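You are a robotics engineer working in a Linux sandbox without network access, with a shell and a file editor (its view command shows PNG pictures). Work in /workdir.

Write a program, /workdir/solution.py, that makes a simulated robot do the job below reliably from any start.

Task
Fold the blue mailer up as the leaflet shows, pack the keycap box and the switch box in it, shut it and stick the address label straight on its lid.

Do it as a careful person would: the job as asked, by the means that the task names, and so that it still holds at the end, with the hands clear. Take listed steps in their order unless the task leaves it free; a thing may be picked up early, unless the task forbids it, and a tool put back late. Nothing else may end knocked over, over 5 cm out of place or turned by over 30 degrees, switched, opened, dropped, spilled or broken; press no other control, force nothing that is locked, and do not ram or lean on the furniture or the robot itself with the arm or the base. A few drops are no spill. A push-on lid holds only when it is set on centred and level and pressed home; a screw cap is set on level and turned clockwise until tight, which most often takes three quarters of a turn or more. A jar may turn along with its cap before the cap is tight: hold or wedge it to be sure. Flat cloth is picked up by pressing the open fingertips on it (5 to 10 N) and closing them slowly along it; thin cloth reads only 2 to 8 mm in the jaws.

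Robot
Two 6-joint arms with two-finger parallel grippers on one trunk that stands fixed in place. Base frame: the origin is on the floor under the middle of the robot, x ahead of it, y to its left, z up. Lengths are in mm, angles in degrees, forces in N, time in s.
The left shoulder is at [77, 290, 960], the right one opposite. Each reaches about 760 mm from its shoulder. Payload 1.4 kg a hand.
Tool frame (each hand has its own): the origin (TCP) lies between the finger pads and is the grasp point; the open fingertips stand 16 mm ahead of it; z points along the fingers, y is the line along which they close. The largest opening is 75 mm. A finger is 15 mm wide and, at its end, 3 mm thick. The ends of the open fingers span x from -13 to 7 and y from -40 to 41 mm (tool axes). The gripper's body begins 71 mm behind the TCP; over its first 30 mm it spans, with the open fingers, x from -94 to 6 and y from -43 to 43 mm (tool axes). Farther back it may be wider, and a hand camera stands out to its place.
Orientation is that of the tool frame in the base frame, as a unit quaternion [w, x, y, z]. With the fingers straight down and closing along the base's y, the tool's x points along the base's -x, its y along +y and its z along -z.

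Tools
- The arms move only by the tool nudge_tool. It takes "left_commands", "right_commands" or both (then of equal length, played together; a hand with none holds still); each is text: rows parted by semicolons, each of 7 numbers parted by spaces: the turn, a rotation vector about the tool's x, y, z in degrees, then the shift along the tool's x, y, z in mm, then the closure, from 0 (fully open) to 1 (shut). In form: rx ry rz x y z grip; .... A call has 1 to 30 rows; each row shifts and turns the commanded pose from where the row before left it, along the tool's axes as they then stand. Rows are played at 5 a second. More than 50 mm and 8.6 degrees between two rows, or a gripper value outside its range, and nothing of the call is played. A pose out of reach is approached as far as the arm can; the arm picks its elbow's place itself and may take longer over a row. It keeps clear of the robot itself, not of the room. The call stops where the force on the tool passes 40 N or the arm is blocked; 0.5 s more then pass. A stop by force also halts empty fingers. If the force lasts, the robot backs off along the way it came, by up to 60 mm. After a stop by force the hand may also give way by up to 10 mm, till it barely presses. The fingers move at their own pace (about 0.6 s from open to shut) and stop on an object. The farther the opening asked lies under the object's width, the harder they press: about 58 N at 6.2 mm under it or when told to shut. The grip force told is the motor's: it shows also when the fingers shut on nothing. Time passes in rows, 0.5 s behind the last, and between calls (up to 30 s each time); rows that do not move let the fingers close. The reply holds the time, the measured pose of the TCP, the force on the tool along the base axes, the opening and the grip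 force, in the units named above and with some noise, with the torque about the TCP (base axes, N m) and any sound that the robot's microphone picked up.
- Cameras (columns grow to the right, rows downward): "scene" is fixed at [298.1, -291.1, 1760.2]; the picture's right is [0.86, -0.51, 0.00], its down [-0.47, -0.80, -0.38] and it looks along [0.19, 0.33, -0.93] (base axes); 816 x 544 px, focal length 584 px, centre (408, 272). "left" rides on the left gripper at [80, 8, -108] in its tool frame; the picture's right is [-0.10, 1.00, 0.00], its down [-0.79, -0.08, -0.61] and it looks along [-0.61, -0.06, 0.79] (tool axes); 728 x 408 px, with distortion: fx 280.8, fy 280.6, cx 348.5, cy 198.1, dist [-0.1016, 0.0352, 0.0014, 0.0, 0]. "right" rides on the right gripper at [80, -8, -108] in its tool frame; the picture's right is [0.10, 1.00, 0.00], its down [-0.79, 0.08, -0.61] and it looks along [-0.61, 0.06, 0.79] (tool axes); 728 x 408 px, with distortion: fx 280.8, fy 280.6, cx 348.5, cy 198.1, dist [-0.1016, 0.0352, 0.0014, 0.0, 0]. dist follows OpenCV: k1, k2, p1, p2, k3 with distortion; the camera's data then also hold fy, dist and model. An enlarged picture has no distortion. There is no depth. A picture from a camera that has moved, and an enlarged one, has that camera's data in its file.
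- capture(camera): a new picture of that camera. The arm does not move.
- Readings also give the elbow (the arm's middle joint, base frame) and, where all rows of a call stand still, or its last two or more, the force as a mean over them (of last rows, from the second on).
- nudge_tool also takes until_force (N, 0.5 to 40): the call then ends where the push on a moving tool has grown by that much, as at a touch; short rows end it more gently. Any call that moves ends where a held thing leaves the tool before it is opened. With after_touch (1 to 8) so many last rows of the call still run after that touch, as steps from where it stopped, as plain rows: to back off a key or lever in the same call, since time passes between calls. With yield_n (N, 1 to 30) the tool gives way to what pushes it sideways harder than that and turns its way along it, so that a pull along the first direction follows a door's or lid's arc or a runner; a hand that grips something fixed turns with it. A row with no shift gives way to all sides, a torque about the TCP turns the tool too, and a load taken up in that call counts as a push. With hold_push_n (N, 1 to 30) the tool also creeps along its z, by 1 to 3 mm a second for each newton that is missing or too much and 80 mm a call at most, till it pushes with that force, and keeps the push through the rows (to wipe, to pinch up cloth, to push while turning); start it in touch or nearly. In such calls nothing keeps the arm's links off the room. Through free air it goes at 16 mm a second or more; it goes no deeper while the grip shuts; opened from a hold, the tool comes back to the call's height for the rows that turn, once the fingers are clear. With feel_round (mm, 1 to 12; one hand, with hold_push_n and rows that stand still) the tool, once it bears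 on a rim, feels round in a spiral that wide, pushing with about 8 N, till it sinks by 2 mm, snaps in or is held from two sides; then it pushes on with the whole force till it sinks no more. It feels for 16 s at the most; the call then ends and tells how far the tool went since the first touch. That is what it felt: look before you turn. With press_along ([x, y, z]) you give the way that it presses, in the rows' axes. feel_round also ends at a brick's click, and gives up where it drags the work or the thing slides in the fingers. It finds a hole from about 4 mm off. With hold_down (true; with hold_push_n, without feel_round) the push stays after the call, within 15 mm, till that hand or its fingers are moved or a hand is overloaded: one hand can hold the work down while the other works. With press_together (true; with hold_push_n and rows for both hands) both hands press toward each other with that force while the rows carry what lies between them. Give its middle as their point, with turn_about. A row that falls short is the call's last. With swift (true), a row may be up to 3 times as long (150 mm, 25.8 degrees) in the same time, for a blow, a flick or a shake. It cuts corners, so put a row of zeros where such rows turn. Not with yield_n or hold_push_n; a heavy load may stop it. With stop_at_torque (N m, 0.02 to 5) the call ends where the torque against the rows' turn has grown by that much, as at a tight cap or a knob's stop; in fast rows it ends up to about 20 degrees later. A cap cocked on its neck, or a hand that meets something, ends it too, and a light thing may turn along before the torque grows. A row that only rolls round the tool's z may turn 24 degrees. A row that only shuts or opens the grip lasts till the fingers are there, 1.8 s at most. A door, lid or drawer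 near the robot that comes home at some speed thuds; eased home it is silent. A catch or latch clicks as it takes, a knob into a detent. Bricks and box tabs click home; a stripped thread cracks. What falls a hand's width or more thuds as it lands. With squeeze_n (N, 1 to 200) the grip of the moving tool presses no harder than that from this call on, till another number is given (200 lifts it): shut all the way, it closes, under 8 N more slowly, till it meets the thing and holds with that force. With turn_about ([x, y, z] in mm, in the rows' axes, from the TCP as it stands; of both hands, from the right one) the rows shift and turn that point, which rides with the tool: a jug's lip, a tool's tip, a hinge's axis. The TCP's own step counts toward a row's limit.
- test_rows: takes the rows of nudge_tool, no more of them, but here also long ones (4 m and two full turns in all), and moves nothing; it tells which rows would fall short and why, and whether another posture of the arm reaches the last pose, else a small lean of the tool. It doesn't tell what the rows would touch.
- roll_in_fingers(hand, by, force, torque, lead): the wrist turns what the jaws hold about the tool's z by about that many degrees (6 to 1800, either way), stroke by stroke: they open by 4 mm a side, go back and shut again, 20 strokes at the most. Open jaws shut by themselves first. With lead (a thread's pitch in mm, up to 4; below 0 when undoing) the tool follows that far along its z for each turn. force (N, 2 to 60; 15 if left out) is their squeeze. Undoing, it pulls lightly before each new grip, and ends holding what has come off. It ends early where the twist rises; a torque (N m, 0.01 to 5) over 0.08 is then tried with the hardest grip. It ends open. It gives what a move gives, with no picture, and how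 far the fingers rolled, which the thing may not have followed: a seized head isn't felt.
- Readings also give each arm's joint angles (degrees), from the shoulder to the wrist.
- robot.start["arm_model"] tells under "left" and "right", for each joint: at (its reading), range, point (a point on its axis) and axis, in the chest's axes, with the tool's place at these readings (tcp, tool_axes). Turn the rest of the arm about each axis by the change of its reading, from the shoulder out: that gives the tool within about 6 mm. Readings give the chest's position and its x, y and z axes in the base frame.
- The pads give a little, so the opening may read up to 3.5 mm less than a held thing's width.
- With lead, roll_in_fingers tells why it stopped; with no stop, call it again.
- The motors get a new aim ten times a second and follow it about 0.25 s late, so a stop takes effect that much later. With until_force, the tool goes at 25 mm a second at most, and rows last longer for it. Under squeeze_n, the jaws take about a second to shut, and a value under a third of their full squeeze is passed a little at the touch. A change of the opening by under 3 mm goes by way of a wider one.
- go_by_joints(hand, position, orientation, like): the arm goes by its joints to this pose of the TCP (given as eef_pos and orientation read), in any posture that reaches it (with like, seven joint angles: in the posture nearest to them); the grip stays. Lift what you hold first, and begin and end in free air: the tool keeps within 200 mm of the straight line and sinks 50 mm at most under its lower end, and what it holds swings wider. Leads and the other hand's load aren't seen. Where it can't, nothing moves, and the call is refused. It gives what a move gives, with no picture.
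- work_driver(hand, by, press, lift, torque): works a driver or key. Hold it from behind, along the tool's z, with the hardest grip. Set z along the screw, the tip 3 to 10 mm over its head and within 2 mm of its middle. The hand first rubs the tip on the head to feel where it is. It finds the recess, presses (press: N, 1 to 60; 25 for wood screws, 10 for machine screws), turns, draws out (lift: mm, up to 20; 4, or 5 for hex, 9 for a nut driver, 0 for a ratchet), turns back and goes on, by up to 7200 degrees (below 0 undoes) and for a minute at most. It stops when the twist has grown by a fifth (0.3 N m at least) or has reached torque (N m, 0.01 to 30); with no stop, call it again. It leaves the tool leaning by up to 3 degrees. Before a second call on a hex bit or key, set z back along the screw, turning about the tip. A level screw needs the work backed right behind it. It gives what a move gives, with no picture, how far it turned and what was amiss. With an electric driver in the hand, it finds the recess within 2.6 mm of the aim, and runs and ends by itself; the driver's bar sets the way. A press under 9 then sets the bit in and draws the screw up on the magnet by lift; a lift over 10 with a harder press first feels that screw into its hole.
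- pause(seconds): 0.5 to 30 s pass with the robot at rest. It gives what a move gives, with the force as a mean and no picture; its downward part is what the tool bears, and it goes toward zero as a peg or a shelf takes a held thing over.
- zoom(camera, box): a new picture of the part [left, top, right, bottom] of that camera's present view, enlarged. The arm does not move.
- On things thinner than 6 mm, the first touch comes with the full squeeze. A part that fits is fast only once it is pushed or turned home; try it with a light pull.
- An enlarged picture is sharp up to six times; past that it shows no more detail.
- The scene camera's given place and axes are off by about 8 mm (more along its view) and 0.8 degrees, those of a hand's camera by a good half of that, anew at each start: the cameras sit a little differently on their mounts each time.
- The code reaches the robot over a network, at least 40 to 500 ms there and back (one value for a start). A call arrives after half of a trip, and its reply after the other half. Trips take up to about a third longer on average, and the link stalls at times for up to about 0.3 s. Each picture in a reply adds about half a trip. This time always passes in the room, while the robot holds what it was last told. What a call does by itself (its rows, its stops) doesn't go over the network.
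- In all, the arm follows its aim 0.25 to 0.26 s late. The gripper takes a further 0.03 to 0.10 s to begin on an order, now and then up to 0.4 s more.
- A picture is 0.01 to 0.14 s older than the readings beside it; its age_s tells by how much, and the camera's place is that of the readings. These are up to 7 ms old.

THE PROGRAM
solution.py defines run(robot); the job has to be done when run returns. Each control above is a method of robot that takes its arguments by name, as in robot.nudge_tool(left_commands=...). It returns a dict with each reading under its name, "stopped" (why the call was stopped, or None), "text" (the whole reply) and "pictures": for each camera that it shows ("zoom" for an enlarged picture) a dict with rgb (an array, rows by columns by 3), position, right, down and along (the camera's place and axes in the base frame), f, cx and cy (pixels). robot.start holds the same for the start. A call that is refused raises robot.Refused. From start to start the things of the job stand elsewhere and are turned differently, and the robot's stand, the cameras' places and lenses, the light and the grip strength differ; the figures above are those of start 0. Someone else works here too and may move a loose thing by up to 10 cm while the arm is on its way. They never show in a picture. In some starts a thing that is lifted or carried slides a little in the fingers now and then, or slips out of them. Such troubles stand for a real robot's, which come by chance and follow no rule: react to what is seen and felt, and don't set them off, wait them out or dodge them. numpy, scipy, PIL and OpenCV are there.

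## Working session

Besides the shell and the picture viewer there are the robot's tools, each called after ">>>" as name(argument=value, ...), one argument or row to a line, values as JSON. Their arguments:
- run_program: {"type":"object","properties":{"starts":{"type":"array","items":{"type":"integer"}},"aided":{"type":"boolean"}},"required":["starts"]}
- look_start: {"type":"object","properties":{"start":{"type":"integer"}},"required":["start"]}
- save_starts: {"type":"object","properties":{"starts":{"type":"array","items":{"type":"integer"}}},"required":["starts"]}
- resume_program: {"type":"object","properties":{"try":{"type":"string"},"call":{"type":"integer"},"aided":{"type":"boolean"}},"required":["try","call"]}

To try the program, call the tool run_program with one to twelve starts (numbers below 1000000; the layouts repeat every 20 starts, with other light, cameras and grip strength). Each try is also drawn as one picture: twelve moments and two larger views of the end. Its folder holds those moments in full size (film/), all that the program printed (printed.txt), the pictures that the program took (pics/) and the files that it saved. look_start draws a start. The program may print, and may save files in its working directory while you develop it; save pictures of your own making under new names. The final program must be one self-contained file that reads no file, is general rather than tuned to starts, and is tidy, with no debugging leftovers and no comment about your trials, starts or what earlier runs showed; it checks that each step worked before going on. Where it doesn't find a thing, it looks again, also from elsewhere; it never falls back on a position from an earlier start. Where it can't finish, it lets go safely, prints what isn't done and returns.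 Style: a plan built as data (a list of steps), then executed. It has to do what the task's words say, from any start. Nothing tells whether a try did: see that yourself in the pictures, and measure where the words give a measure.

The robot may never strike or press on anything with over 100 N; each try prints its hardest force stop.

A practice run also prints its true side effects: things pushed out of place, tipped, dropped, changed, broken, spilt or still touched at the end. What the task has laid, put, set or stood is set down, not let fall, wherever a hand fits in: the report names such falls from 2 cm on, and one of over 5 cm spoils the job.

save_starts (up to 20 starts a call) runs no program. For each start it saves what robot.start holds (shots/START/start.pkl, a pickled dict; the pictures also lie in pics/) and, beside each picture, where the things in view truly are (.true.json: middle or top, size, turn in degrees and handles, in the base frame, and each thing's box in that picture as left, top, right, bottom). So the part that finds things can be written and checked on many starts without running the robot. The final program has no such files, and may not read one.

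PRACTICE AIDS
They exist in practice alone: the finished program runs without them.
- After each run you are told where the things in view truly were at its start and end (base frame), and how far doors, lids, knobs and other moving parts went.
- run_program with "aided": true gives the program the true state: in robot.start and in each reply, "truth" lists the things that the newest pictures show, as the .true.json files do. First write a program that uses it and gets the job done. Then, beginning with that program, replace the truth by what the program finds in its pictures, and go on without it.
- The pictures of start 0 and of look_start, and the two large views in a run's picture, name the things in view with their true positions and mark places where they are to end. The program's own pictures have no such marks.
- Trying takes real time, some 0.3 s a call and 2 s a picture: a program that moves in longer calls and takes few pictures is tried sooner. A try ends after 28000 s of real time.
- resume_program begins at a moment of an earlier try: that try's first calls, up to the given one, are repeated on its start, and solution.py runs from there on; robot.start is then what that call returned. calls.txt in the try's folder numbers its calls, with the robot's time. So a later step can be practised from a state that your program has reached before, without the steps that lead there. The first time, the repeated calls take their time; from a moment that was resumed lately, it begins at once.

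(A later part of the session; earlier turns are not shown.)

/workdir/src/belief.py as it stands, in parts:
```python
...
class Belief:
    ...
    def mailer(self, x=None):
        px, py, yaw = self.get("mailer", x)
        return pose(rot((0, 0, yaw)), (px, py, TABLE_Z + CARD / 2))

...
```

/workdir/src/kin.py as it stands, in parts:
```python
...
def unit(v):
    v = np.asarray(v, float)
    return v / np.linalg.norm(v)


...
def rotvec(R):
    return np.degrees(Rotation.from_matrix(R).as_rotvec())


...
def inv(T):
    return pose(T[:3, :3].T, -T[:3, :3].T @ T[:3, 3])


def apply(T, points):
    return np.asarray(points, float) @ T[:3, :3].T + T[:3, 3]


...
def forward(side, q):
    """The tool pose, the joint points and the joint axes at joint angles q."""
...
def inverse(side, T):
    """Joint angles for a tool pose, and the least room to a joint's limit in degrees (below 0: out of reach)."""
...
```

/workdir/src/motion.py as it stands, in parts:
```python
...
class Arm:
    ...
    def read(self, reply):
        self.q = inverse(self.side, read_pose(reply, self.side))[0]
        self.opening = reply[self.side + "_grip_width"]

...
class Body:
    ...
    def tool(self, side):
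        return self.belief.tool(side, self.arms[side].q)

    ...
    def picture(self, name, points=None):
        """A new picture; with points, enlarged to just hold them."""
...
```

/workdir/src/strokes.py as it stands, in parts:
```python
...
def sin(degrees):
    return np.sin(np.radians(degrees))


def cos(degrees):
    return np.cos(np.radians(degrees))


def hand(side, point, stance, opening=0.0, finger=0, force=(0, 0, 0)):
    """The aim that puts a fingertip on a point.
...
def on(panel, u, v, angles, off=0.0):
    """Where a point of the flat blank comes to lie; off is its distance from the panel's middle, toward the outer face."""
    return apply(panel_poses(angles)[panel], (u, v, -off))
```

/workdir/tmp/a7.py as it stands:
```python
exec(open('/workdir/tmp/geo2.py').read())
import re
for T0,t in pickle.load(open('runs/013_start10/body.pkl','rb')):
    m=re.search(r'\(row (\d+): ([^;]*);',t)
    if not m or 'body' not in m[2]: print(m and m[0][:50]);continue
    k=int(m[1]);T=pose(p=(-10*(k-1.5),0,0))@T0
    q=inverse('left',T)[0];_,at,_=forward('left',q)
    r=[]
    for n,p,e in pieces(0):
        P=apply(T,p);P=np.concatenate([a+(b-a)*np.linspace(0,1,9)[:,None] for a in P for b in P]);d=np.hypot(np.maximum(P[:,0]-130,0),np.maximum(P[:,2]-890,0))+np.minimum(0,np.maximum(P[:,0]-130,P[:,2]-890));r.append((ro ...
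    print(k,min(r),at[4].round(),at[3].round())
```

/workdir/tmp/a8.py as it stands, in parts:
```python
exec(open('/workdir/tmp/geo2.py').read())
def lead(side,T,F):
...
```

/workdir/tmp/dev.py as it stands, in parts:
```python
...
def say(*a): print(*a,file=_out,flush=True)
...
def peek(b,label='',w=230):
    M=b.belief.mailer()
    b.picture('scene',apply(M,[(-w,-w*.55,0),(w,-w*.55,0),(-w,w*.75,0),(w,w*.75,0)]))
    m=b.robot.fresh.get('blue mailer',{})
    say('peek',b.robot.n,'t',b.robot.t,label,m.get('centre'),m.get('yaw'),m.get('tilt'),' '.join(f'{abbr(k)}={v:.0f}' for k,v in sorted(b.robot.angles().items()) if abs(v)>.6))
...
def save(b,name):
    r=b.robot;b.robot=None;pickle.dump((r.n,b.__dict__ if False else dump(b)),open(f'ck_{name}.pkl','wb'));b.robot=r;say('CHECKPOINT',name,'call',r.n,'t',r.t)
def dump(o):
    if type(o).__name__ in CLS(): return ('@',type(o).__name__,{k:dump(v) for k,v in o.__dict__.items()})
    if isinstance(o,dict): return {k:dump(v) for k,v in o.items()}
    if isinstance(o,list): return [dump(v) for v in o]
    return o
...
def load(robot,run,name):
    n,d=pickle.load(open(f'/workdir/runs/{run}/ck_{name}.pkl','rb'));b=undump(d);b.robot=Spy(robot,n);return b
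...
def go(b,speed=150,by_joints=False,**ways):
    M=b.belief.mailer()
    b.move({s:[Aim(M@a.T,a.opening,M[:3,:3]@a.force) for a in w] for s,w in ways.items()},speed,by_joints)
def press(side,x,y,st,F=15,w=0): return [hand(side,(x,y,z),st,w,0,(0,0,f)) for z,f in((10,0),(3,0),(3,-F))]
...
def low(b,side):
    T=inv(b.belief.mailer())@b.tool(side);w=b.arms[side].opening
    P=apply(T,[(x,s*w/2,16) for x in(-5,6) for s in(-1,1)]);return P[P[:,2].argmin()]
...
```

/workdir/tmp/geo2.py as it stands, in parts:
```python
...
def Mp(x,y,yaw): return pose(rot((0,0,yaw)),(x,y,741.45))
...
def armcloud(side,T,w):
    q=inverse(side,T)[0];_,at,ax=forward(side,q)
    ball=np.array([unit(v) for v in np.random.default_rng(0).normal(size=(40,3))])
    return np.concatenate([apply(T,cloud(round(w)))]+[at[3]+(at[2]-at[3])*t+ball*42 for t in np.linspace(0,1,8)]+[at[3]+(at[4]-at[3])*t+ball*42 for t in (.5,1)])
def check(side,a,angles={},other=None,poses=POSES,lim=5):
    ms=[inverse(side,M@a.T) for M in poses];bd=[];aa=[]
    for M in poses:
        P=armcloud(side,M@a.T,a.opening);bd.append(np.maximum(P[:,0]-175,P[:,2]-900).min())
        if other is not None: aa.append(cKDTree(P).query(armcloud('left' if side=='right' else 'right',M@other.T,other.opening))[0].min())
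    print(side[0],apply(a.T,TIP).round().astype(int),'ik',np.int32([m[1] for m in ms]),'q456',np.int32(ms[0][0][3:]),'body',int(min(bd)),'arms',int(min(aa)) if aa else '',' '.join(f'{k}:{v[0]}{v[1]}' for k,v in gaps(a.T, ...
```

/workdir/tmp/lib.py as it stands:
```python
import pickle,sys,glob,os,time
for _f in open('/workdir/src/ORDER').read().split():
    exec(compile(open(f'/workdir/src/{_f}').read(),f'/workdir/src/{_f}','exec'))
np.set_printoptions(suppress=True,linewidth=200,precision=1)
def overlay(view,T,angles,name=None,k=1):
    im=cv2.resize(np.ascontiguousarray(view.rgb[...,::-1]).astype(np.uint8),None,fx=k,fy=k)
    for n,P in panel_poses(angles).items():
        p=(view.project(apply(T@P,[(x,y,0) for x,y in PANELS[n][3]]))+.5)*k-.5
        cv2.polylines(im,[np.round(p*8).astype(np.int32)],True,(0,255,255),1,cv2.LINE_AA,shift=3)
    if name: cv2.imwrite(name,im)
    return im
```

View /workdir/start0/pics/000_scene.png

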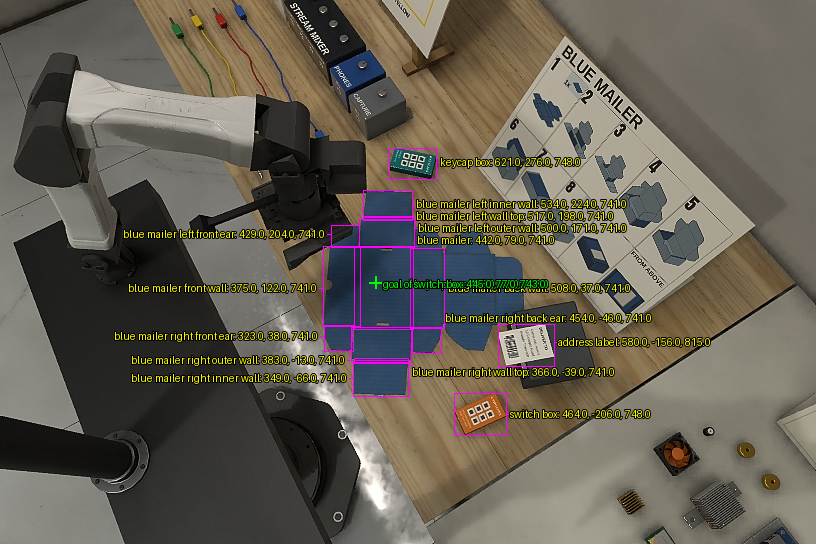

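```bash
cd /workdir && cat tmp/geo2.py && ls runs && ls tmp && python3 -c "
import json
d=json.load(open('shots/10/pics/000_scene.true.json'))
for t in d['things']: print(json.dumps(t)[:420])
"
```

```text
exec(open('/workdir/tmp/lib.py').read())
from scipy.spatial import ConvexHull,cKDTree
sd=lambda a:np.sin(np.radians(a));cd=lambda a:np.cos(np.radians(a))
FING=[(0,-5,2),(10,-14,3.6),(28,-30,6.5),(46,-46,14.5),(60,-62,21),(68,-92,23.5),(76,-92,23.5)]
def boxp(x,y,d): return np.array([(a,b,16-c) for a in x for b in y for c in d],float)
import functools
@functools.lru_cache(None)
def pieces(w):
    out=[]
    for s in(-1,1):
        for a,b in zip(FING,FING[1:]):
            out.append((f'f{s}d{b[0]}',np.array([(x,s*(w/2+y),16-d) for d,x0,t in(a,b) for x in(x0,6) for y in(0,t)])))
    out+=[('body',boxp((-94,6),(-43,43),(76,117))),('cyl',boxp((-73,-15),(-29,29),(117,212))),('stalk',boxp((0,80),(-10,10),(112,128))),('cam',boxp((68,94),(-20,20),(112,138)))]
    return [(n,p,np.unique(ConvexHull(p).equations.round(5),axis=0)) for n,p in out]
def sdf(T,w,P):
    L=apply(inv(T),P);best=(1e9,'',None)
    for n,p,e in pieces(round(w)):
        d=(L@e[:,:3].T+e[:,3]).max(1);i=d.argmin()
        if d[i]<best[0]: best=(d[i],n,P[i])
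    return best
def grid(outline,st=2.):
    o=np.array(outline,np.float32);lo,hi=o.min(0),o.max(0)
    g=[(x,y,0) for x in np.arange(lo[0],hi[0],st) for y in np.arange(lo[1],hi[1],st) if cv2.pointPolygonTest(o,(float(x),float(y)),False)>=0]
    return np.r_[g,edge_samples([outline],1.)[0][::2]*(1,1,0)]
GRID={n:grid(p[3]) for n,p in PANELS.items()}
def gaps(T,w,angles,lim=8):
    out={}
    for n,P in panel_poses(angles).items():
        d,pc,p=sdf(T,w,apply(P,GRID[n]))
        if d-1.45<lim: out[n]=(round(d-1.45,1),pc,p.round().astype(int).tolist())
    z,n=min((apply(T,p)[:,2].min()+1.45,n) for n,p,e in pieces(round(w)))
    if z<lim: out['table']=(round(z,1),n)
    return out
def Mp(x,y,yaw): return pose(rot((0,0,yaw)),(x,y,741.45))
POSES=[Mp(330,0,-90),Mp(330,120,-90),Mp(385,0,-90),Mp(385,120,-90)]
@functools.lru_cache(None)
def cloud(w):
    P=np.concatenate([a+(b-a)*np.linspace(0,1,5)[:,None] for n,p,e in pieces(w) for a in p for b in p])
    return np.unique(P.round(),axis=0)
def armcloud(side,T,w):
    q=inverse(side,T)[0];_,at,ax=forward(side,q)
    ball=np.array([unit(v) for v in np.random.default_rng(0).normal(size=(40,3))])
    return np.concatenate([apply(T,cloud(round(w)))]+[at[3]+(at[2]-at[3])*t+ball*42 for t in np.linspace(0,1,8)]+[at[3]+(at[4]-at[3])*t+ball*42 for t in (.5,1)])
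def check(side,a,angles={},other=None,poses=POSES,lim=5):
    ms=[inverse(side,M@a.T) for M in poses];bd=[];aa=[]
    for M in poses:
        P=armcloud(side,M@a.T,a.opening);bd.append(np.maximum(P[:,0]-175,P[:,2]-900).min())
        if other is not None: aa.append(cKDTree(P).query(armcloud('left' if side=='right' else 'right',M@other.T,other.opening))[0].min())
    print(side[0],apply(a.T,TIP).round().astype(int),'ik',np.int32([m[1] for m in ms]),'q456',np.int32(ms[0][0][3:]),'body',int(min(bd)),'arms',int(min(aa)) if aa else '',' '.join(f'{k}:{v[0]}{v[1]}' for k,v in gaps(a.T,a.opening,angles,lim).items()))
002_start7
003_start7
004_start10
004_start16
004_start7
005_start10
005_start7
006_start10
007_start10
008_start10
009_start10
010_start10
011_start10
012_start10
013_start10
014_start10
015_start10
016_start10
017_start10
018_start10
019_start0
019_start12
020_start12
021_start10
a.png
a2.py
a3.py
a4.py
a5.py
a6.py
a7.py
a8.py
b.png
cal.pkl
dev.py
e1.py
e2.py
e3.py
e4.py
e5.py
e6.py
e7.py
e8.py
e9.py
geo.py
geo2.py
kin.py
lib.py
m0.png
m1.png
m2.png
m3.png
m4.png
mont.py
rect.png
rect.py
t.py
{"name": "blue mailer", "centre": [302.0, 50.0, 741.0], "size": [160.0, 101.0, 3.0], "yaw": -88.0, "tilt": 0, "foot_top_z": [740.0, 743.0], "box": [349, 280, 449, 356]}
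{"name": "keycap box", "centre": [575.0, 260.0, 748.0], "size": [46.0, 86.0, 17.0], "yaw": -105.0, "tilt": 0, "foot_top_z": [740.0, 757.0]}
{"name": "blue mailer inside", "top": [306.0, 50.0, 743.0], "size": [116.0, 74.0], "yaw": -88.0}
{"name": "switch box", "centre": [386.0, -183.0, 748.0], "size": [42.0, 76.0, 17.0], "yaw": -41.0, "tilt": 0, "foot_top_z": [740.0, 757.0], "box": [487, 226, 534, 265]}
{"name": "address label", "centre": [466.0, -133.0, 815.0], "size": [56.0, 80.0, 0.0], "yaw": -86.0, "tilt": 0, "foot_top_z": [815.0, 816.0], "box": [456, 175, 496, 224]}
{"name": "blue mailer left back ear", "centre": [377.0, 151.0, 741.0], "handles": [[372.0, 168.0, 741.0]], "moves": "turns", "axis": [1.0, 0.03, 0.0], "pivot": [380.0, 130.0, 741.0], "now": 0.0, "shut_open": [90.0, 0.0], "box": [322, 274, 351, 306]}
{"name": "blue mailer left wall top", "centre": [298.0, 191.0, 741.0], "moves": "turns", "axis": [1.0, 0.03, 0.0], "pivot": [298.0, 188.0, 741.0], "now": -0.0, "shut_open": [90.0, 0.0], "box": [316, 311, 331, 364]}
{"name": "blue mailer left outer wall", "centre": [299.0, 159.0, 741.0], "moves": "turns", "axis": [1.0, 0.03, 0.0], "pivot": [300.0, 131.0, 741.0], "now": -0.0, "shut_open": [90.0, 0.0], "box": [318, 302, 362, 365]}
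{"name": "blue mailer left inner wall", "centre": [297.0, 222.0, 741.0], "handles": [[297.0, 242.0, 741.0]], "moves": "turns", "axis": [1.0, 0.03, 0.0], "pivot": [298.0, 194.0, 741.0], "now": -0.0, "shut_open": [90.0, 0.0], "box": [286, 312, 327, 370]}
{"name": "blue mailer right inner wall", "centre": [307.0, -121.0, 741.0], "handles": [[308.0, -142.0, 741.0]], "moves": "turns", "axis": [-1.0, -0.03, 0.0], "pivot": [306.0, -94.0, 741.0], "now": -0.0, "shut_open": [90.0, 0.0], "box": [467, 268, 510, 323]}
{"name": "blue mailer right wall top", "centre": [306.0, -90.0, 741.0], "moves": "turns", "axis": [-1.0, -0.03, 0.0], "pivot": [306.0, -87.0, 741.0], "now": -0.0, "shut_open": [90.0, 0.0], "box": [464, 273, 482, 324]}
{"name": "label feeder", "centre": [509.0, -130.0, 777.0], "size": [120.0, 118.0, 75.0], "yaw": -86.0, "tilt": 0, "foot_top_z": [740.0, 815.0], "box": [428, 141, 510, 225]}
{"name": "blue mailer left lid wing", "centre": [456.0, 145.0, 741.0], "handles": [[466.0, 164.0, 741.0]], "moves": "turns", "axis": [1.0, 0.03, 0.0], "pivot": [455.0, 124.0, 741.0], "now": 0.0, "shut_open": [90.0, 0.0], "box": [314, 226, 348, 271]}
{"name": "blue mailer right outer wall", "centre": [305.0, -59.0, 741.0], "moves": "turns", "axis": [-1.0, -0.03, 0.0], "pivot": [305.0, -30.0, 741.0], "now": -0.0, "shut_open": [90.0, 0.0], "box": [434, 272, 479, 333]}
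{"name": "blue mailer right back ear", "centre": [383.0, -46.0, 741.0], "handles": [[379.0, -63.0, 741.0]], "moves": "turns", "axis": [-1.0, -0.03, 0.0], "pivot": [384.0, -24.0, 741.0], "now": 0.0, "shut_open": [90.0, 0.0], "box": [424, 251, 455, 279]}
{"name": "blue mailer left front ear", "centre": [222.0, 147.0, 741.0], "handles": [[225.0, 164.0, 741.0]], "moves": "turns", "axis": [1.0, 0.03, 0.0], "pivot": [220.0, 125.0, 741.0], "now": -0.0, "shut_open": [90.0, 0.0], "box": [340, 357, 371, 388]}
```

```bash
cd /workdir && cat tmp/lib.py && cat > tmp/a9.py <<'E'
exec(open('/workdir/tmp/geo2.py').read())
L,R='left','right'
PS=[Mp(320,0,-90),Mp(320,100,-90),Mp(385,0,-90),Mp(385,100,-90)]
def edge(al,be,r=56.6): return np.array([50.5-101*cos(al)-r*cos(al+be),101*sin(al)+r*sin(al+be)])
H=hand(L,(50,88,1.5),(90,0,15))
check(L,H,poses=PS)
for al,t,ln in[(0,4,0),(12,4,0),(25,4,0),(45,20,10),(60,30,15),(80,40,20)]:
    y,z=edge(al,.33*al)
    print(al,end=' ');check(R,hand(R,(35,y,z-1.4),(90,-t,ln),70,-1),other=H,poses=PS)
print('front')
H=hand(L,(55,25,1.5),(90,0,30))
check(L,H,{'back':45,'front':140},poses=PS)
for th,t,ln in[(15,10,10),(50,10,20),(90,15,30),(120,15,30),(140,10,30)]:
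    p=on('front',45,-95,{'front':th},1.5)
    print(th,end=' ');check(R,hand(R,p,(90,-t,ln),30,-1),{'back':45,'front':th},other=H,poses=PS)
print('lid')
H=hand(L,(55,-15,1.5),(90,-10,30))
for an,r,t,w in[({'back':45},250,0,70),({'back':66,'lid':17,'tuck':7},235,0,20),({'back':90},187,0,3),({'back':115},187,25,3),({'back':140},187,50,3)]:
    p=on('tuck',10,r,an,1.5);an['front']=83
    print(an['back'],end=' ');check(R,hand(R,p,(90,-t,0),w,1),an,other=H,poses=PS)
    print(an['back'],end=' ');check(L,hand(L,p,(90,-t,0),w,1),an,poses=PS)
E
python3 tmp/a9.py
```

```text
import pickle,sys,glob,os,time
for _f in open('/workdir/src/ORDER').read().split():
    exec(compile(open(f'/workdir/src/{_f}').read(),f'/workdir/src/{_f}','exec'))
np.set_printoptions(suppress=True,linewidth=200,precision=1)
def overlay(view,T,angles,name=None,k=1):
    im=cv2.resize(np.ascontiguousarray(view.rgb[...,::-1]).astype(np.uint8),None,fx=k,fy=k)
    for n,P in panel_poses(angles).items():
        p=(view.project(apply(T@P,[(x,y,0) for x,y in PANELS[n][3]]))+.5)*k-.5
        cv2.polylines(im,[np.round(p*8).astype(np.int32)],True,(0,255,255),1,cv2.LINE_AA,shift=3)
    if name: cv2.imwrite(name,im)
    return im
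l [-50  88   2] ik [55 51 43 48] q456 [ 32  77 -53] body 130 arms  back:-1.3f-1d10 table:1.5f-1d10
0 r [ 35 -72   1] ik [58 43 53 38] q456 [ 29  93 -29] body 9 arms 49 floor:1.9f-1d10 front:-1.4f1d10 table:-0.1f1d10
12 r [ 35 -68  38] ik [50 37 46 32] q456 [ 37  93 -30] body 14 arms 33 
25 r [ 35 -53  75] ik [42 30 38 23] q456 [ 45  93 -32] body 28 arms 25 
45 r [ 35 -16 131] ik [54 45 53 43] q456 [ 33 100 -36] body 42 arms 26 
60 r [ 35  20 159] ik [55 56 64 55] q456 [ 23 104 -43] body 66 arms 7 
80 r [ 35  76 175] ik [51 68 58 64] q456 [  8 103 -53] body 97 arms 9 
front
l [-55  25   2] ik [53 44 60 44] q456 [  8  65 -52] body 101 arms  floor:-1.8f-1d10 table:0.2f-1d10
15 r [ 45 -79  13] ik [45 63 54 60] q456 [ 13  93 -30] body 0 arms 34 front:-2.6f1d10
50 r [ 45 -65  36] ik [38 60 49 69] q456 [  6  86 -35] body 12 arms 25 front:-2.9f1d10
90 r [ 45 -38  48] ik [31 51 43 61] q456 [ -5  80 -42] body 27 arms 33 front:-0.5f1d10
120 r [ 45 -15  43] ik [34 54 47 65] q456 [ -5  79 -45] body 46 arms 27 front:-1.4f1d10
140 r [45 -3 32] ik [40 59 54 72] q456 [ -1  74 -46] body 63 arms 22 front:-1.6f1d10
lid
45 r [ 10 158 140] ik [ -34  -90  -77 -133] q456 [ 95  90 -51] body 93 arms 109 tuck:-2.3f-1d10
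45 l [-10 158 140] ik [-34   8 -77 -35] q456 [ 95  90 -51] body 104 arms  tuck:-2.3f1d10
66 r [ 10  77 179] ik [  0 -57 -37 -92] q456 [ 88  90 -45] body 115 arms 64 tuck:0.1f-1d10
66 l [-10  77 179] ik [  0  13 -37   2] q456 [ 88  90 -45] body 126 arms  tuck:0.1f1d10
90 r [ 10  51 136] ik [ 15 -33  -1 -65] q456 [ 72  90 -42] body 100 arms 29 lid:0.1f-1d10 tuck:0.0f1d68
90 l [-10  51 136] ik [15 25 -1 17] q456 [ 72  90 -42] body 136 arms  lid:0.1f-1d10 tuck:0.0f-1d68
115 r [ 10  -7 124] ik [46 31 46 28] q456 [ 41 111 -30] body 53 arms 1 lid:0.0f-1d10 tuck:0.0f-1d60
115 l [-10  -7 124] ik [46 49 46 57] q456 [ 41 111 -30] body 53 arms  lid:0.0f1d10 tuck:0.0f1d60
140 r [ 10 -54  88] ik [39 38 42 40] q456 [ 19 138 -17] body -26 arms 1 lid:0.0f-1d10 tuck:0.0f-1d46
140 l [-10 -54  88] ik [39 28 42 30] q456 [ 19 138 -17] body -26 arms  lid:0.0f1d10 tuck:0.0f1d46
```

```bash
cd /workdir && cat > tmp/e10.py <<'E'

def edge(al,be,r=56.6): return np.array([52.0-101*cos(al)-r*cos(al+be),101*sin(al)+r*sin(al+be)])
def run(robot):
    b=load(robot,'015_start10','h');B=b.belief;M=B.mailer()
    hs=(90,0,15)
    go(b,200,right=[hand(R,(50,0,3),(70,0,40)),hand(R,(50,0,30),(70,0,40)),hand(R,(140,-80,80),(90,0,10))])
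    go(b,250,left=[hand(L,(50,-60,40),hs),hand(L,(50,88,30),hs)])
    go(b,80,left=press(L,50,88,hs,14))
    F=lambda y,z,d=0,p=0,t=4,w=70,ln=0,x=25:hand(R,(x,y,z),(90,-t,ln),w,-1,(0,p,-d))
    go(b,250,right=[F(-111,40),F(-111,12)]);save(b,'h')
    y0=edge(0,0)[0]
    for a in([F(y0-5,1),F(y0-5,-2,1),F(y0,-2,1,2),F(y0,-2,1.5,3.5)],[F(y0,-2,1.5,2.5),F(y0,2,0,2.5),F(y0,10,0,2.5)]):
        go(b,40,right=a);say(low(b,R))
    peek(b,w=180)
    for al in(10,18,26):
        y,z=edge(al,.33*al);Q=2.2
        go(b,50,right=[F(y,z-1.5,Q*sin(1.2*al)-.3,Q*cos(1.2*al))]);say(al,y,z,low(b,R));peek(b,w=180)
    go(b,80,right=[F(y-10,z),F(y-50,z)]);peek(b,w=180);save(b,'s2')
E
./mk tmp/e10.py
```

```text
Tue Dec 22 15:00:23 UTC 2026
```

>>> resume_program(
  try="015_start10",
  call=62,
  aided=true,
)

```text
start 10: the program crashed; ended at 105 s after 1 calls; force stops 0; side effects: none; picture: runs/022_start10/film.png
truly, at the start (base frame, mm): blue mailer middle [302.0, 50.0, 741.0], turned -88.0 degrees; keycap box middle [575.0, 260.0, 748.0], turned -105.0 degrees; blue mailer inside top [306.0, 50.0, 743.0], turned -88.0 degrees; switch box middle [386.0, -183.0, 748.0], turned -41.0 degrees; address label middle [466.0, -133.0, 815.0], turned -86.0 degrees; blue mailer left back ear middle [377.0, 151.0, 741.0], turned to 0.0 degrees (shut 90.0, open 0.0); blue mailer left wall top middle [298.0, 191.0, 741.0], turned to -0.0 degrees (shut 90.0, open 0.0); blue mailer left outer wall middle [299.0, 159.0, 741.0], turned to -0.0 degrees (shut 90.0, open 0.0); blue mailer left inner wall middle [297.0, 222.0, 741.0], turned to -0.0 degrees (shut 90.0, open 0.0); blue mailer right inner wall middle [307.0, -121.0, 741.0], turned to -0.0 degrees (shut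 90.0, open 0.0); blue mailer right wall top middle [306.0, -90.0, 741.0], turned to -0.0 degrees (shut 90.0, open 0.0); label feeder middle [509.0, -130.0, 777.0], turned -86.0 degrees; blue mailer left lid wing middle [456.0, 145.0, 741.0], turned to 0.0 degrees (shut 90.0, open 0.0); blue mailer right outer wall middle [305.0, -59.0, 741.0], turned to -0.0 degrees (shut 90.0, open 0.0); blue mailer right back ear middle [383.0, -46.0, 741.0], turned to 0.0 degrees (shut 90.0, open 0.0); blue mailer left front ear middle [222.0, 147.0, 741.0], turned to -0.0 degrees (shut 90.0, open 0.0)
truly, at the end (base frame, mm): blue mailer middle [350.0, 59.0, 741.0], turned -93.0 degrees; keycap box middle [575.0, 260.0, 748.0], turned -105.0 degrees; blue mailer inside top [354.0, 59.0, 743.0], turned -93.0 degrees; switch box middle [386.0, -183.0, 748.0], turned -41.0 degrees; address label middle [466.0, -133.0, 815.0], turned -86.0 degrees; blue mailer front wall middle [272.0, 63.0, 742.0], turned to 0.2 degrees (shut 90.0, open 0.0); blue mailer left front ear middle [279.0, 162.0, 742.0], turned to 0.2 degrees (shut 90.0, open 0.0); blue mailer right front ear middle [267.0, -35.0, 742.0], turned to 0.4 degrees (shut 90.0, open 0.0); blue mailer right outer wall middle [344.0, -50.0, 742.0], turned to 0.4 degrees (shut 90.0, open 0.0); blue mailer right wall top middle [343.0, -82.0, 742.0], turned to -0.1 degrees (shut 90.0, open 0.0); blue mailer right inner wall middle [341.0, -113.0, 742.0], turned to -0.0 degrees (shut 90.0, open 0.0); blue mailer left outer wall middle [357.0, 168.0, 742.0], turned to 0.1 degrees (shut 90.0, open 0.0); blue mailer right back ear middle [422.0, -44.0, 742.0], turned to 0.1 degrees (shut 90.0, open 0.0); blue mailer left wall top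 middle [358.0, 200.0, 742.0], turned to -0.0 degrees (shut 90.0, open 0.0); blue mailer left inner wall middle [360.0, 231.0, 742.0], turned to -0.0 degrees (shut 90.0, open 0.0); blue mailer back wall middle [430.0, 55.0, 742.0], turned to 0.0 degrees (shut 90.0, open 0.0)
truly, parts that move: blue mailer left back ear turns from 90 (shut) to 0 (open) degrees: 0 at the start, 0 to 0 on the way, 0 at the end; blue mailer left wall top turns from 90 (shut) to 0 (open) degrees: -0 at the start, -0 to -0 on the way, -0 at the end; blue mailer left outer wall turns from 90 (shut) to 0 (open) degrees: -0 at the start, -0 to 0.1 on the way, 0.1 at the end; blue mailer left inner wall turns from 90 (shut) to 0 (open) degrees: -0 at the start, -0 to -0 on the way, -0 at the end; blue mailer right inner wall turns from 90 (shut) to 0 (open) degrees: -0 at the start, -0 to -0 on the way, -0 at the end; blue mailer right wall top turns from 90 (shut) to 0 (open) degrees: -0 at the start, -0.1 to -0 on the way, -0.1 at the end; blue mailer left lid wing turns from 90 (shut) to 0 (open) degrees: 0 at the start, 0 to 0 on the way, 0 at the end; blue mailer right outer wall turns from 90 (shut) to 0 (open) degrees: -0 at the start, -0 to 0.4 on the way, 0.4 at the end
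Traceback (most recent call last):
  File "solution.py", line 775, in run
    go(b,200,right=[hand(R,(50,0,3),(70,0,40)),hand(R,(50,0,30),(70,0,40)),hand(R,(140,-80,80),(90,0,10))])
    ~~^^^^^^^^^^^^^^^^^^^^^^^^^^^^^^^^^^^^^^^^^^^^^^^^^^^^^^^^^^^^^^^^^^^^^^^^^^^^^^^^^^^^^^^^^^^^^^^^^^^^^
  File "solution.py", line 745, in go
    b.move({s:[Aim(M@a.T,a.opening,M[:3,:3]@a.force) for a in w] for s,w in ways.items()},speed,by_joints)
    ~~~~~~^^^^^^^^^^^^^^^^^^^^^^^^^^^^^^^^^^^^^^^^^^^^^^^^^^^^^^^^^^^^^^^^^^^^^^^^^^^^^^^^^^^^^^^^^^^^^^^^
  File "solution.py", line 596, in move
    self.play({side: self.steps(side, aims, speed, by_joints) for side, aims in ways.items()}, **options)
    ~~~~~~~~~^^^^^^^^^^^^^^^^^^^^^^^^^^^^^^^^^^^^^^^^^^^^^^^^^^^^^^^^^^^^^^^^^^^^^^^^^^^^^^^^^^^^^^^^^^^^
  File "solution.py", line 592, in play
    raise Trouble(f"the arm was stopped ({reply['stopped'] or 'out of reach'})")
<run_path>.Trouble: the arm was stopped (out of reach)
```

```bash
cd /workdir && ./last 6 3 500
```

```text
runs/022_start10
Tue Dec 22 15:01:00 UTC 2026
   ! 63 nudge_tool ['right hand out of reach, approached as far as the arm can: row 7 (row 7: the arm would meet the other arm; short by 3.0 mm and 1.0 degrees)']ls: cannot access 'runs/022_start10/pics/*.png': No such file or directory
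Traceback (most recent call last):
AttributeError: '_idat' object has no attribute 'fileno'

During handling of the above exception, another exception occurred:

Traceback (most recent call last):
  File "/workdir/tmp/mont.py", line 12, in <module>
    W.save(out)
    ~~~~~~^^^^^
ValueError: cannot write empty image
```

View /workdir/tmp/a.png

```bash
cd /workdir && python3 - <<'E'
s=open('tmp/e10.py').read()
s=s.replace("""    go(b,200,right=[hand(R,(50,0,3),(70,0,40)),hand(R,(50,0,30),(70,0,40)),hand(R,(140,-80,80),(90,0,10))])
    go(b,250,left=[hand(L,(50,-60,40),hs),hand(L,(50,88,30),hs)])
""","""    go(b,250,left=[hand(L,(100,-60,60),hs)])
    go(b,200,right=[hand(R,(50,0,3),(70,0,40)),hand(R,(50,0,30),(70,0,40)),hand(R,(140,-80,80),(90,0,10))])
    go(b,250,left=[hand(L,(50,88,30),hs)])
""")
s+='''
    import re
    go(b,250,right=[hand(R,(200,-60,120),(60,0,20))])
    rng=np.random.default_rng(1);out=[]
    for i in range(24):
        st=(rng.uniform(-20,100),rng.uniform(-40,20),rng.uniform(0,35));d=unit((rng.uniform(0,1),rng.uniform(-1,0),0))
        p=np.array([-50,88,rng.uniform(0,170)])
        Ts=[M@hand(R,p+d*k,st).T for k in np.linspace(230,56,30)]
        last=b.arms[R].told;rows=[]
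        for T in Ts:
            D=inv(last)@T;last=T;rows.append(' '.join(f'{v:.3f}' for v in[*rotvec(D[:3,:3]),*D[:3,3],1]))
        t=b.robot.test_rows(right_commands='; '.join(rows))['text'];out.append((Ts,b.arms[L].told,forward(L,b.arms[L].q)[0],t))
        if i<2: say(t)
    pickle.dump(out,open('tr.pkl','wb'))
'''
open('tmp/e10.py','w').write(s)
E
./mk tmp/e10.py
```

```text
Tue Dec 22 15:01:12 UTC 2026
```

>>> resume_program(
  try="015_start10",
  call=62,
  aided=true,
)

```text
start 10: the program crashed; ended at 121 s after 13 calls; force stops 0; side effects: post box back is still touched; picture: runs/023_start10/film.png
truly, at the start (base frame, mm): blue mailer middle [302.0, 50.0, 741.0], turned -88.0 degrees; keycap box middle [575.0, 260.0, 748.0], turned -105.0 degrees; blue mailer inside top [306.0, 50.0, 743.0], turned -88.0 degrees; switch box middle [386.0, -183.0, 748.0], turned -41.0 degrees; address label middle [466.0, -133.0, 815.0], turned -86.0 degrees; blue mailer left back ear middle [377.0, 151.0, 741.0], turned to 0.0 degrees (shut 90.0, open 0.0); blue mailer left wall top middle [298.0, 191.0, 741.0], turned to -0.0 degrees (shut 90.0, open 0.0); blue mailer left outer wall middle [299.0, 159.0, 741.0], turned to -0.0 degrees (shut 90.0, open 0.0); blue mailer left inner wall middle [297.0, 222.0, 741.0], turned to -0.0 degrees (shut 90.0, open 0.0); blue mailer right inner wall middle [307.0, -121.0, 741.0], turned to -0.0 degrees (shut 90.0, open 0.0); blue mailer right wall top middle [306.0, -90.0, 741.0], turned to -0.0 degrees (shut 90.0, open 0.0); label feeder middle [509.0, -130.0, 777.0], turned -86.0 degrees; blue mailer left lid wing middle [456.0, 145.0, 741.0], turned to 0.0 degrees (shut 90.0, open 0.0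); blue mailer right outer wall middle [305.0, -59.0, 741.0], turned to -0.0 degrees (shut 90.0, open 0.0); blue mailer right back ear middle [383.0, -46.0, 741.0], turned to 0.0 degrees (shut 90.0, open 0.0); blue mailer left front ear middle [222.0, 147.0, 741.0], turned to -0.0 degrees (shut 90.0, open 0.0)
truly, at the end (base frame, mm): blue mailer middle [351.0, 59.0, 742.0], turned -93.0 degrees; keycap box middle [575.0, 260.0, 748.0], turned -105.0 degrees; blue mailer inside top [355.0, 58.0, 743.0], turned -93.0 degrees; switch box middle [386.0, -183.0, 748.0], turned -41.0 degrees; address label middle [466.0, -133.0, 815.0], turned -86.0 degrees; blue mailer left back ear middle [433.0, 153.0, 742.0], turned to 0.3 degrees (shut 90.0, open 0.0); blue mailer back wall middle [430.0, 54.0, 741.0], turned to -0.0 degrees (shut 90.0, open 0.0); blue mailer front wall middle [272.0, 63.0, 742.0], turned to 1.0 degrees (shut 90.0, open 0.0); blue mailer left lid wing middle [512.0, 140.0, 742.0], turned to 0.2 degrees (shut 90.0, open 0.0); blue mailer lid middle [507.0, 50.0, 742.0], turned to 0.1 degrees (shut 90.0, open 0.0); blue mailer left outer wall middle [356.0, 167.0, 742.0], turned to 0.6 degrees (shut 90.0, open 0.0); blue mailer right front ear middle [268.0, -36.0, 742.0], turned to 0.4 degrees (shut 90.0, open 0.0); blue mailer left wall top middle [358.0, 199.0, 742.0], turned to -0.0 degrees (shut 90.0, open 0.0); blue mailer right outer wall middle [345.0, -50.0, 742.0], turned to 0.3 degrees (shut 90.0, open 0.0); blue mailer left front ear middle [278.0, 162.0, 742.0], turned to 0.2 degrees (shut 90.0, open 0.0); blue mailer left inner wall middle [360.0, 230.0, 742.0], turned to -0.0 degrees (shut 90.0, open 0.0)
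truly, parts that move: blue mailer left back ear turns from 90 (shut) to 0 (open) degrees: 0 at the start, 0 to 0.3 on the way, 0.3 at the end; blue mailer left wall top turns from 90 (shut) to 0 (open) degrees: -0 at the start, -0 to -0 on the way, -0 at the end; blue mailer left outer wall turns from 90 (shut) to 0 (open) degrees: -0 at the start, -0 to 0.6 on the way, 0.6 at the end; blue mailer left inner wall turns from 90 (shut) to 0 (open) degrees: -0 at the start, -0 to -0 on the way, -0 at the end; blue mailer right inner wall turns from 90 (shut) to 0 (open) degrees: -0 at the start, -0 to -0 on the way, -0 at the end; blue mailer right wall top turns from 90 (shut) to 0 (open) degrees: -0 at the start, -0.1 to -0 on the way, -0.1 at the end; blue mailer left lid wing turns from 90 (shut) to 0 (open) degrees: 0 at the start, 0 to 0.2 on the way, 0.2 at the end; blue mailer right outer wall turns from 90 (shut) to 0 (open) degrees: -0 at the start, -0 to 0.4 on the way, 0.3 at the end
Traceback (most recent call last):
  File "solution.py", line 787, in run
    go(b,50,right=[F(y,z-1.5,Q*sin(1.2*al)-.3,Q*cos(1.2*al))]);say(al,y,z,low(b,R));peek(b,w=180)
    ~~^^^^^^^^^^^^^^^^^^^^^^^^^^^^^^^^^^^^^^^^^^^^^^^^^^^^^^^^
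  File "solution.py", line 745, in go
    b.move({s:[Aim(M@a.T,a.opening,M[:3,:3]@a.force) for a in w] for s,w in ways.items()},speed,by_joints)
    ~~~~~~^^^^^^^^^^^^^^^^^^^^^^^^^^^^^^^^^^^^^^^^^^^^^^^^^^^^^^^^^^^^^^^^^^^^^^^^^^^^^^^^^^^^^^^^^^^^^^^^
  File "solution.py", line 596, in move
    self.play({side: self.steps(side, aims, speed, by_joints) for side, aims in ways.items()}, **options)
    ~~~~~~~~~^^^^^^^^^^^^^^^^^^^^^^^^^^^^^^^^^^^^^^^^^^^^^^^^^^^^^^^^^^^^^^^^^^^^^^^^^^^^^^^^^^^^^^^^^^^^
  File "solution.py", line 592, in play
    raise Trouble(f"the arm was stopped ({reply['stopped'] or 'out of reach'})")
<run_path>.Trouble: the arm was stopped (out of reach)
```

```bash
cd /workdir && ./last 6 3 500
```

```text
runs/023_start10
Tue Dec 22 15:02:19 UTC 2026
CHECKPOINT h call 67 t 111.8
[  21.9 -102.7   -2.1]
[  21.6 -102.3    5.6]
peek 70 t 115.4  [351.0, 59.0, 744.0] -93.0 3 back=3
10 -102.5475072534162 30.559281069206676 [ 19.6 -93.3  26.8]
peek 72 t 117.1  [351.0, 59.0, 742.0] -93.0 0 front=1
18 -95.78746053532237 54.17785071577661 [ 30.6 -84.6  49.7]
peek 74 t 119.0  [351.0, 59.0, 742.0] -93.0 0 front=1
   ! 75 nudge_tool ['right hand out of reach, approached as far as the arm can: row 1 (row 1: the arm would meet the other arm; short by 7.0 mm and 0.0 degrees)']
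```

View /workdir/tmp/a.png

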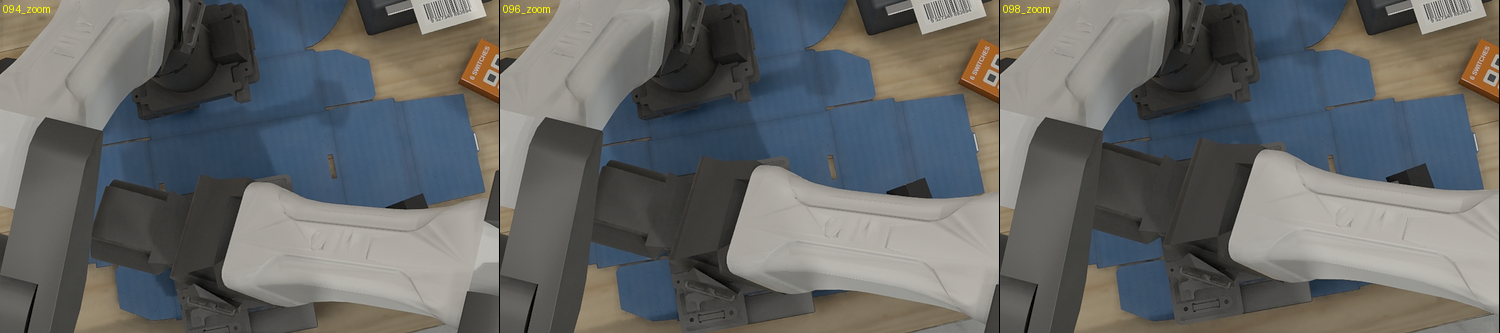

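```bash
cd /workdir && cat > tmp/e11.py <<'E'

def edge(al,be,r=56.6): return np.array([53.5-101*cos(al)-r*cos(al+be),101*sin(al)+r*sin(al+be)])
def run(robot):
    b=load(robot,'023_start10','h');B=b.belief;M=B.mailer()
    y0=edge(0,0)[0];y1,z1=edge(10,3);n=0
    for t,w in[(-6,0),(2,70),(10,70),(20,40)]:
      F=lambda y,z,d=0,p=0:hand(R,(35,y,z),(90,-t,0),w,-1,(0,p,-d))
      for Q in(2.5,4,6):
        go(b,200,right=[F(y0-7,12)]);go(b,40,right=[F(y0-7,1),F(y0-7,-2,1),F(y0,-2,1,2),F(y0,-2,1.5,max(Q,3.5))]);a=low(b,R)
        if Q==4: b.picture(R,apply(b.tool(R),[(6,-w/2+i,16+j) for i in(-12,12) for j in(-10,10)]) if apply(inv(M)@b.tool(R),(0,-10,0))[1]<apply(inv(M)@b.tool(R),(0,10,0))[1] else apply(b.tool(R),[(6,w/2+i,16+j) for i in(-12,12) for j in(-10,10)]))
        go(b,40,right=[F(y0,-2,1.5,Q),F(y0,2,0,Q),F(y1,z1-1.5,Q*.2-.3,Q)]);c=low(b,R)
        say(t,Q,a,c,'dy',round(c[1]-a[1]-y1+y0,1))
        go(b,100,right=[F(y1-15,z1)])
    go(b,250,right=[hand(R,(200,-60,120),(60,0,20))])
    rng=np.random.default_rng(1);out=[]
    for i in range(30):
        st=(rng.uniform(-20,100),rng.uniform(-40,20),rng.uniform(0,35));d=unit((rng.uniform(0,1),rng.uniform(-1,0),0))
        p=np.array([-50,88,rng.uniform(0,170)])
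        Ts=[M@hand(R,p+d*k,st).T for k in np.linspace(230,56,30)]
        last=b.arms[R].told;rows=[]
        for T in Ts:
            D=inv(last)@T;last=T;rows.append(' '.join(f'{v:.3f}' for v in[*rotvec(D[:3,:3]),*D[:3,3],1]))
        t=b.robot.test_rows(right_commands='; '.join(rows))['text'];out.append((Ts,b.arms[L].told,forward(L,b.arms[L].q)[0],t))
        if i<2: say(t)
    pickle.dump(out,open('tr.pkl','wb'))
E
./mk tmp/e11.py
```

```text
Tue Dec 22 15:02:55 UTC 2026
```

>>> resume_program(
  try="023_start10",
  call=67,
  aided=true,
)

```text
start 10: the program ran to its end; ended at 202 s after 83 calls; force stops 0; side effects: post box back is still touched; picture: runs/024_start10/film.png
truly, at the start (base frame, mm): blue mailer middle [302.0, 50.0, 741.0], turned -88.0 degrees; keycap box middle [575.0, 260.0, 748.0], turned -105.0 degrees; blue mailer inside top [306.0, 50.0, 743.0], turned -88.0 degrees; switch box middle [386.0, -183.0, 748.0], turned -41.0 degrees; address label middle [466.0, -133.0, 815.0], turned -86.0 degrees; blue mailer left back ear middle [377.0, 151.0, 741.0], turned to 0.0 degrees (shut 90.0, open 0.0); blue mailer left wall top middle [298.0, 191.0, 741.0], turned to -0.0 degrees (shut 90.0, open 0.0); blue mailer left outer wall middle [299.0, 159.0, 741.0], turned to -0.0 degrees (shut 90.0, open 0.0); blue mailer left inner wall middle [297.0, 222.0, 741.0], turned to -0.0 degrees (shut 90.0, open 0.0); blue mailer right inner wall middle [307.0, -121.0, 741.0], turned to -0.0 degrees (shut 90.0, open 0.0); blue mailer right wall top middle [306.0, -90.0, 741.0], turned to -0.0 degrees (shut 90.0, open 0.0); label feeder middle [509.0, -130.0, 777.0], turned -86.0 degrees; blue mailer left lid wing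 middle [456.0, 145.0, 741.0], turned to 0.0 degrees (shut 90.0, open 0.0); blue mailer right outer wall middle [305.0, -59.0, 741.0], turned to -0.0 degrees (shut 90.0, open 0.0); blue mailer right back ear middle [383.0, -46.0, 741.0], turned to 0.0 degrees (shut 90.0, open 0.0); blue mailer left front ear middle [222.0, 147.0, 741.0], turned to -0.0 degrees (shut 90.0, open 0.0)
truly, at the end (base frame, mm): blue mailer middle [360.0, 50.0, 742.0], turned -87.0 degrees; keycap box middle [575.0, 260.0, 748.0], turned -105.0 degrees; blue mailer inside top [364.0, 50.0, 743.0], turned -87.0 degrees; switch box middle [391.0, -188.0, 748.0], turned -49.0 degrees; address label middle [466.0, -133.0, 815.0], turned -86.0 degrees; blue mailer left back ear middle [433.0, 152.0, 742.0], turned to 0.3 degrees (shut 90.0, open 0.0); blue mailer back wall middle [439.0, 54.0, 741.0], turned to 0.0 degrees (shut 90.0, open 0.0); blue mailer left lid wing middle [512.0, 147.0, 742.0], turned to 0.3 degrees (shut 90.0, open 0.0); blue mailer lid middle [516.0, 57.0, 742.0], turned to 0.1 degrees (shut 90.0, open 0.0); blue mailer left outer wall middle [355.0, 159.0, 742.0], turned to 0.5 degrees (shut 90.0, open 0.0); blue mailer left wall top middle [353.0, 191.0, 742.0], turned to -0.0 degrees (shut 90.0, open 0.0); blue mailer left inner wall middle [352.0, 222.0, 742.0], turned to -0.0 degrees (shut 90.0, open 0.0); blue mailer right back ear middle [442.0, -45.0, 742.0], turned to 0.2 degrees (shut 90.0, open 0.0); blue mailer tuck flap middle [590.0, 61.0, 742.0], turned to 0.0 degrees (shut 90.0, open 0.0); blue mailer right lid wing middle [520.0, -32.0, 742.0], turned to 0.1 degrees (shut 90.0, open 0.0); blue mailer right front ear middle [287.0, -52.0, 742.0],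 turned to 0.3 degrees (shut 90.0, open 0.0)
truly, parts that move: blue mailer left back ear turns from 90 (shut) to 0 (open) degrees: 0 at the start, 0 to 0.3 on the way, 0.3 at the end; blue mailer left wall top turns from 90 (shut) to 0 (open) degrees: -0 at the start, -0 to -0 on the way, -0 at the end; blue mailer left outer wall turns from 90 (shut) to 0 (open) degrees: -0 at the start, -0 to 0.9 on the way, 0.5 at the end; blue mailer left inner wall turns from 90 (shut) to 0 (open) degrees: -0 at the start, -0 to -0 on the way, -0 at the end; blue mailer right inner wall turns from 90 (shut) to 0 (open) degrees: -0 at the start, -0 to -0 on the way, -0 at the end; blue mailer right wall top turns from 90 (shut) to 0 (open) degrees: -0 at the start, -0.1 to -0 on the way, 0 at the end; blue mailer left lid wing turns from 90 (shut) to 0 (open) degrees: 0 at the start, 0 to 0.3 on the way, 0.3 at the end; blue mailer right outer wall turns from 90 (shut) to 0 (open) degrees: -0 at the start, -0 to 0.4 on the way, 0.2 at the end
```

```bash
cd /workdir && ./last 4 4 400
```

```text
runs/024_start10
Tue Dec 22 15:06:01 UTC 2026
-6 2.5 [  30.5 -105.2   -2.5] [  32.1 -102.4   24.4] dy -0.2
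-6 4 [  30.9 -103.3   -2.5] [ 33.1 -99.2  24.6] dy 1.1
-6 6 [ 31.1 -99.5  -2.1] [ 35.4 -94.5  23.2] dy 2.1
2 2.5 [ 31.8 -95.5  -2. ] [ 38.6 -88.1  27.6] dy 4.4
2 4 [ 31.9 -94.7  -2.1] [ 32.6 -92.   24. ] dy -0.3
2 6 [ 32.3 -92.6  -2. ] [ 33.6 -89.8  23.6] dy -0.2
10 2.5 [ 32.3 -93.   -1.5] [ 38.6 -90.1  27.2] dy -0.0
10 4 [ 32.2 -92.9  -1.2] [ 32.7 -90.6  24.2] dy -0.7
10 6 [ 32.7 -91.3  -1.5] [ 34.  -88.6  23.8] dy -0.3
20 2.5 [ 39.9 -92.4  -0.5] [ 30.2 -90.8  28.5] dy -1.5
20 4 [ 39.  -91.9  -0. ] [ 39.5 -89.8  26.1] dy -0.9
20 6 [ 36.  -78.2   3.9] [ 38.9 -75.5  31.5] dy -0.2
right hand would fall short: row 22, 23, 24, 25, 26, 27, 28, 29, 30 (row 22: the arm would meet the other arm; short by 9.0 mm and 0.0 degrees; no clear posture reaches the last pose from here)
right hand would fall short: row 19, 20, 21, 22, 23, 24, 25, 26, 27, 28, 29, 30 (row 19: the arm would meet the other arm; short by 4.0 mm and 0.0 degrees; no clear posture reaches the last pose from here; it does with t
```

View /workdir/tmp/a.png

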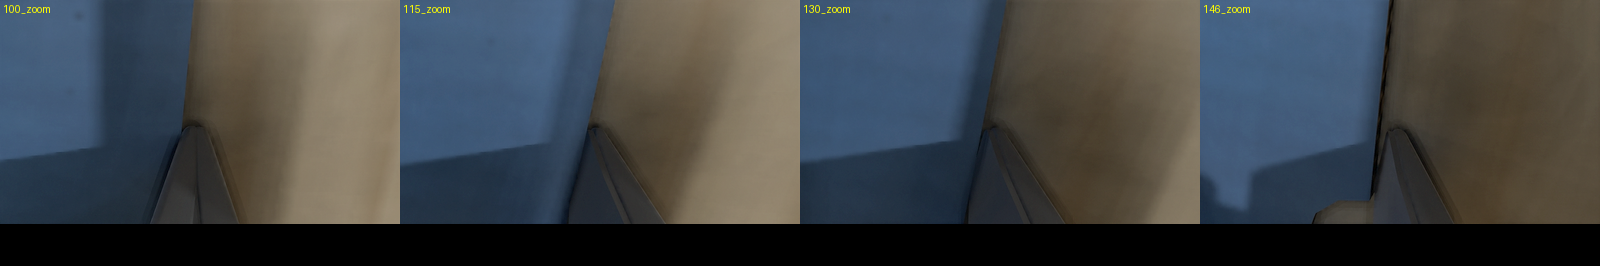

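```bash
cd /workdir && cat > tmp/a10.py <<'E'
exec(open('/workdir/tmp/geo2.py').read())
import re
D=pickle.load(open('runs/024_start10/tr.pkl','rb'))
def segs(side,T):
    q=inverse(side,T)[0];_,at,ax=forward(side,q)
    return {'fore':(at[2],at[3]),'l4':(at[3],at[4]),'cyl':(at[4],apply(T,(-44,0,-85))),'fing':(apply(T,(-30,0,-50)),apply(T,(0,0,10))),'cam':(apply(T,(0,0,-104)),apply(T,(80,0,-108)))}
ln=lambda s:s[0]+(s[1]-s[0])*np.linspace(0,1,20)[:,None]
for Ts,told,TL,t in D:
    m=re.search(r'\(row (\d+): ([^;]*);',t)
    if not m: print('free');continue
    i=int(m[1])-1
    if 'other' not in m[2]: print(m[2]);continue
    o=[]
    for X in(told,TL):
        a,c=segs('left',X),segs('right',Ts[i])
        ds=sorted((round(cKDTree(ln(a[k])).query(ln(c[j]))[0].min()),k,j) for k in a for j in c)
        o+=[round(cKDTree(armcloud('left',X,0)).query(armcloud('right',Ts[i],0))[0].min()),ds[0]]
    print(i,*o)
E
python3 tmp/a10.py
```

```text
21 5 (88, 'cyl', 'fing') 2 (78, 'cyl', 'fing')
18 14 (101, 'cyl', 'fing') 36 (116, 'fore', 'l4')
14 18 (120, 'cyl', 'fing') 11 (123, 'cyl', 'cyl')
1 48 (121, 'fore', 'fore') 46 (120, 'fore', 'fore')
0 53 (159, 'fore', 'cyl') 60 (163, 'fore', 'cyl')
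14 27 (124, 'fore', 'cyl') 37 (130, 'fore', 'cyl')
0 27 (99, 'fore', 'fore') 25 (98, 'fore', 'fore')
21 14 (101, 'cyl', 'fing') 23 (98, 'cyl', 'fing')
28 2 (63, 'cyl', 'fing') 5 (58, 'cyl', 'fing')
4 57 (136, 'fore', 'l4') 42 (135, 'fore', 'l4')
3 42 (131, 'fore', 'fore') 17 (133, 'fore', 'fore')
21 18 (89, 'cyl', 'fing') 8 (94, 'cyl', 'fing')
3 41 (145, 'fore', 'cyl') 51 (151, 'fore', 'cyl')
23 3 (71, 'cyl', 'fing') 2 (69, 'cyl', 'fing')
the arm would meet the robot's body
0 73 (155, 'fore', 'fore') 76 (156, 'fore', 'fore')
19 39 (104, 'cyl', 'fing') 10 (99, 'cyl', 'fing')
22 3 (79, 'cyl', 'fing') 6 (92, 'cyl', 'fing')
7 68 (152, 'fore', 'l4') 72 (154, 'fore', 'l4')
22 4 (83, 'cyl', 'fing') 2 (87, 'cyl', 'fing')
24 2 (65, 'cyl', 'fing') 1 (74, 'cyl', 'fing')
0 3 (61, 'fore', 'fore') 5 (66, 'fore', 'fore')
24 10 (94, 'fore', 'fing') 5 (85, 'cyl', 'fing')
14 10 (95, 'fore', 'fore') 13 (102, 'fore', 'fore')
19 8 (94, 'cyl', 'fing') 2 (87, 'cyl', 'cyl')
20 4 (104, 'cyl', 'fing') 15 (102, 'cyl', 'fing')
joint 4 at its end (1 is at the shoulder)
7 51 (144, 'fore', 'cyl') 60 (150, 'fore', 'cyl')
free
17 27 (100, 'fore', 'cyl') 5 (92, 'cyl', 'cyl')
```

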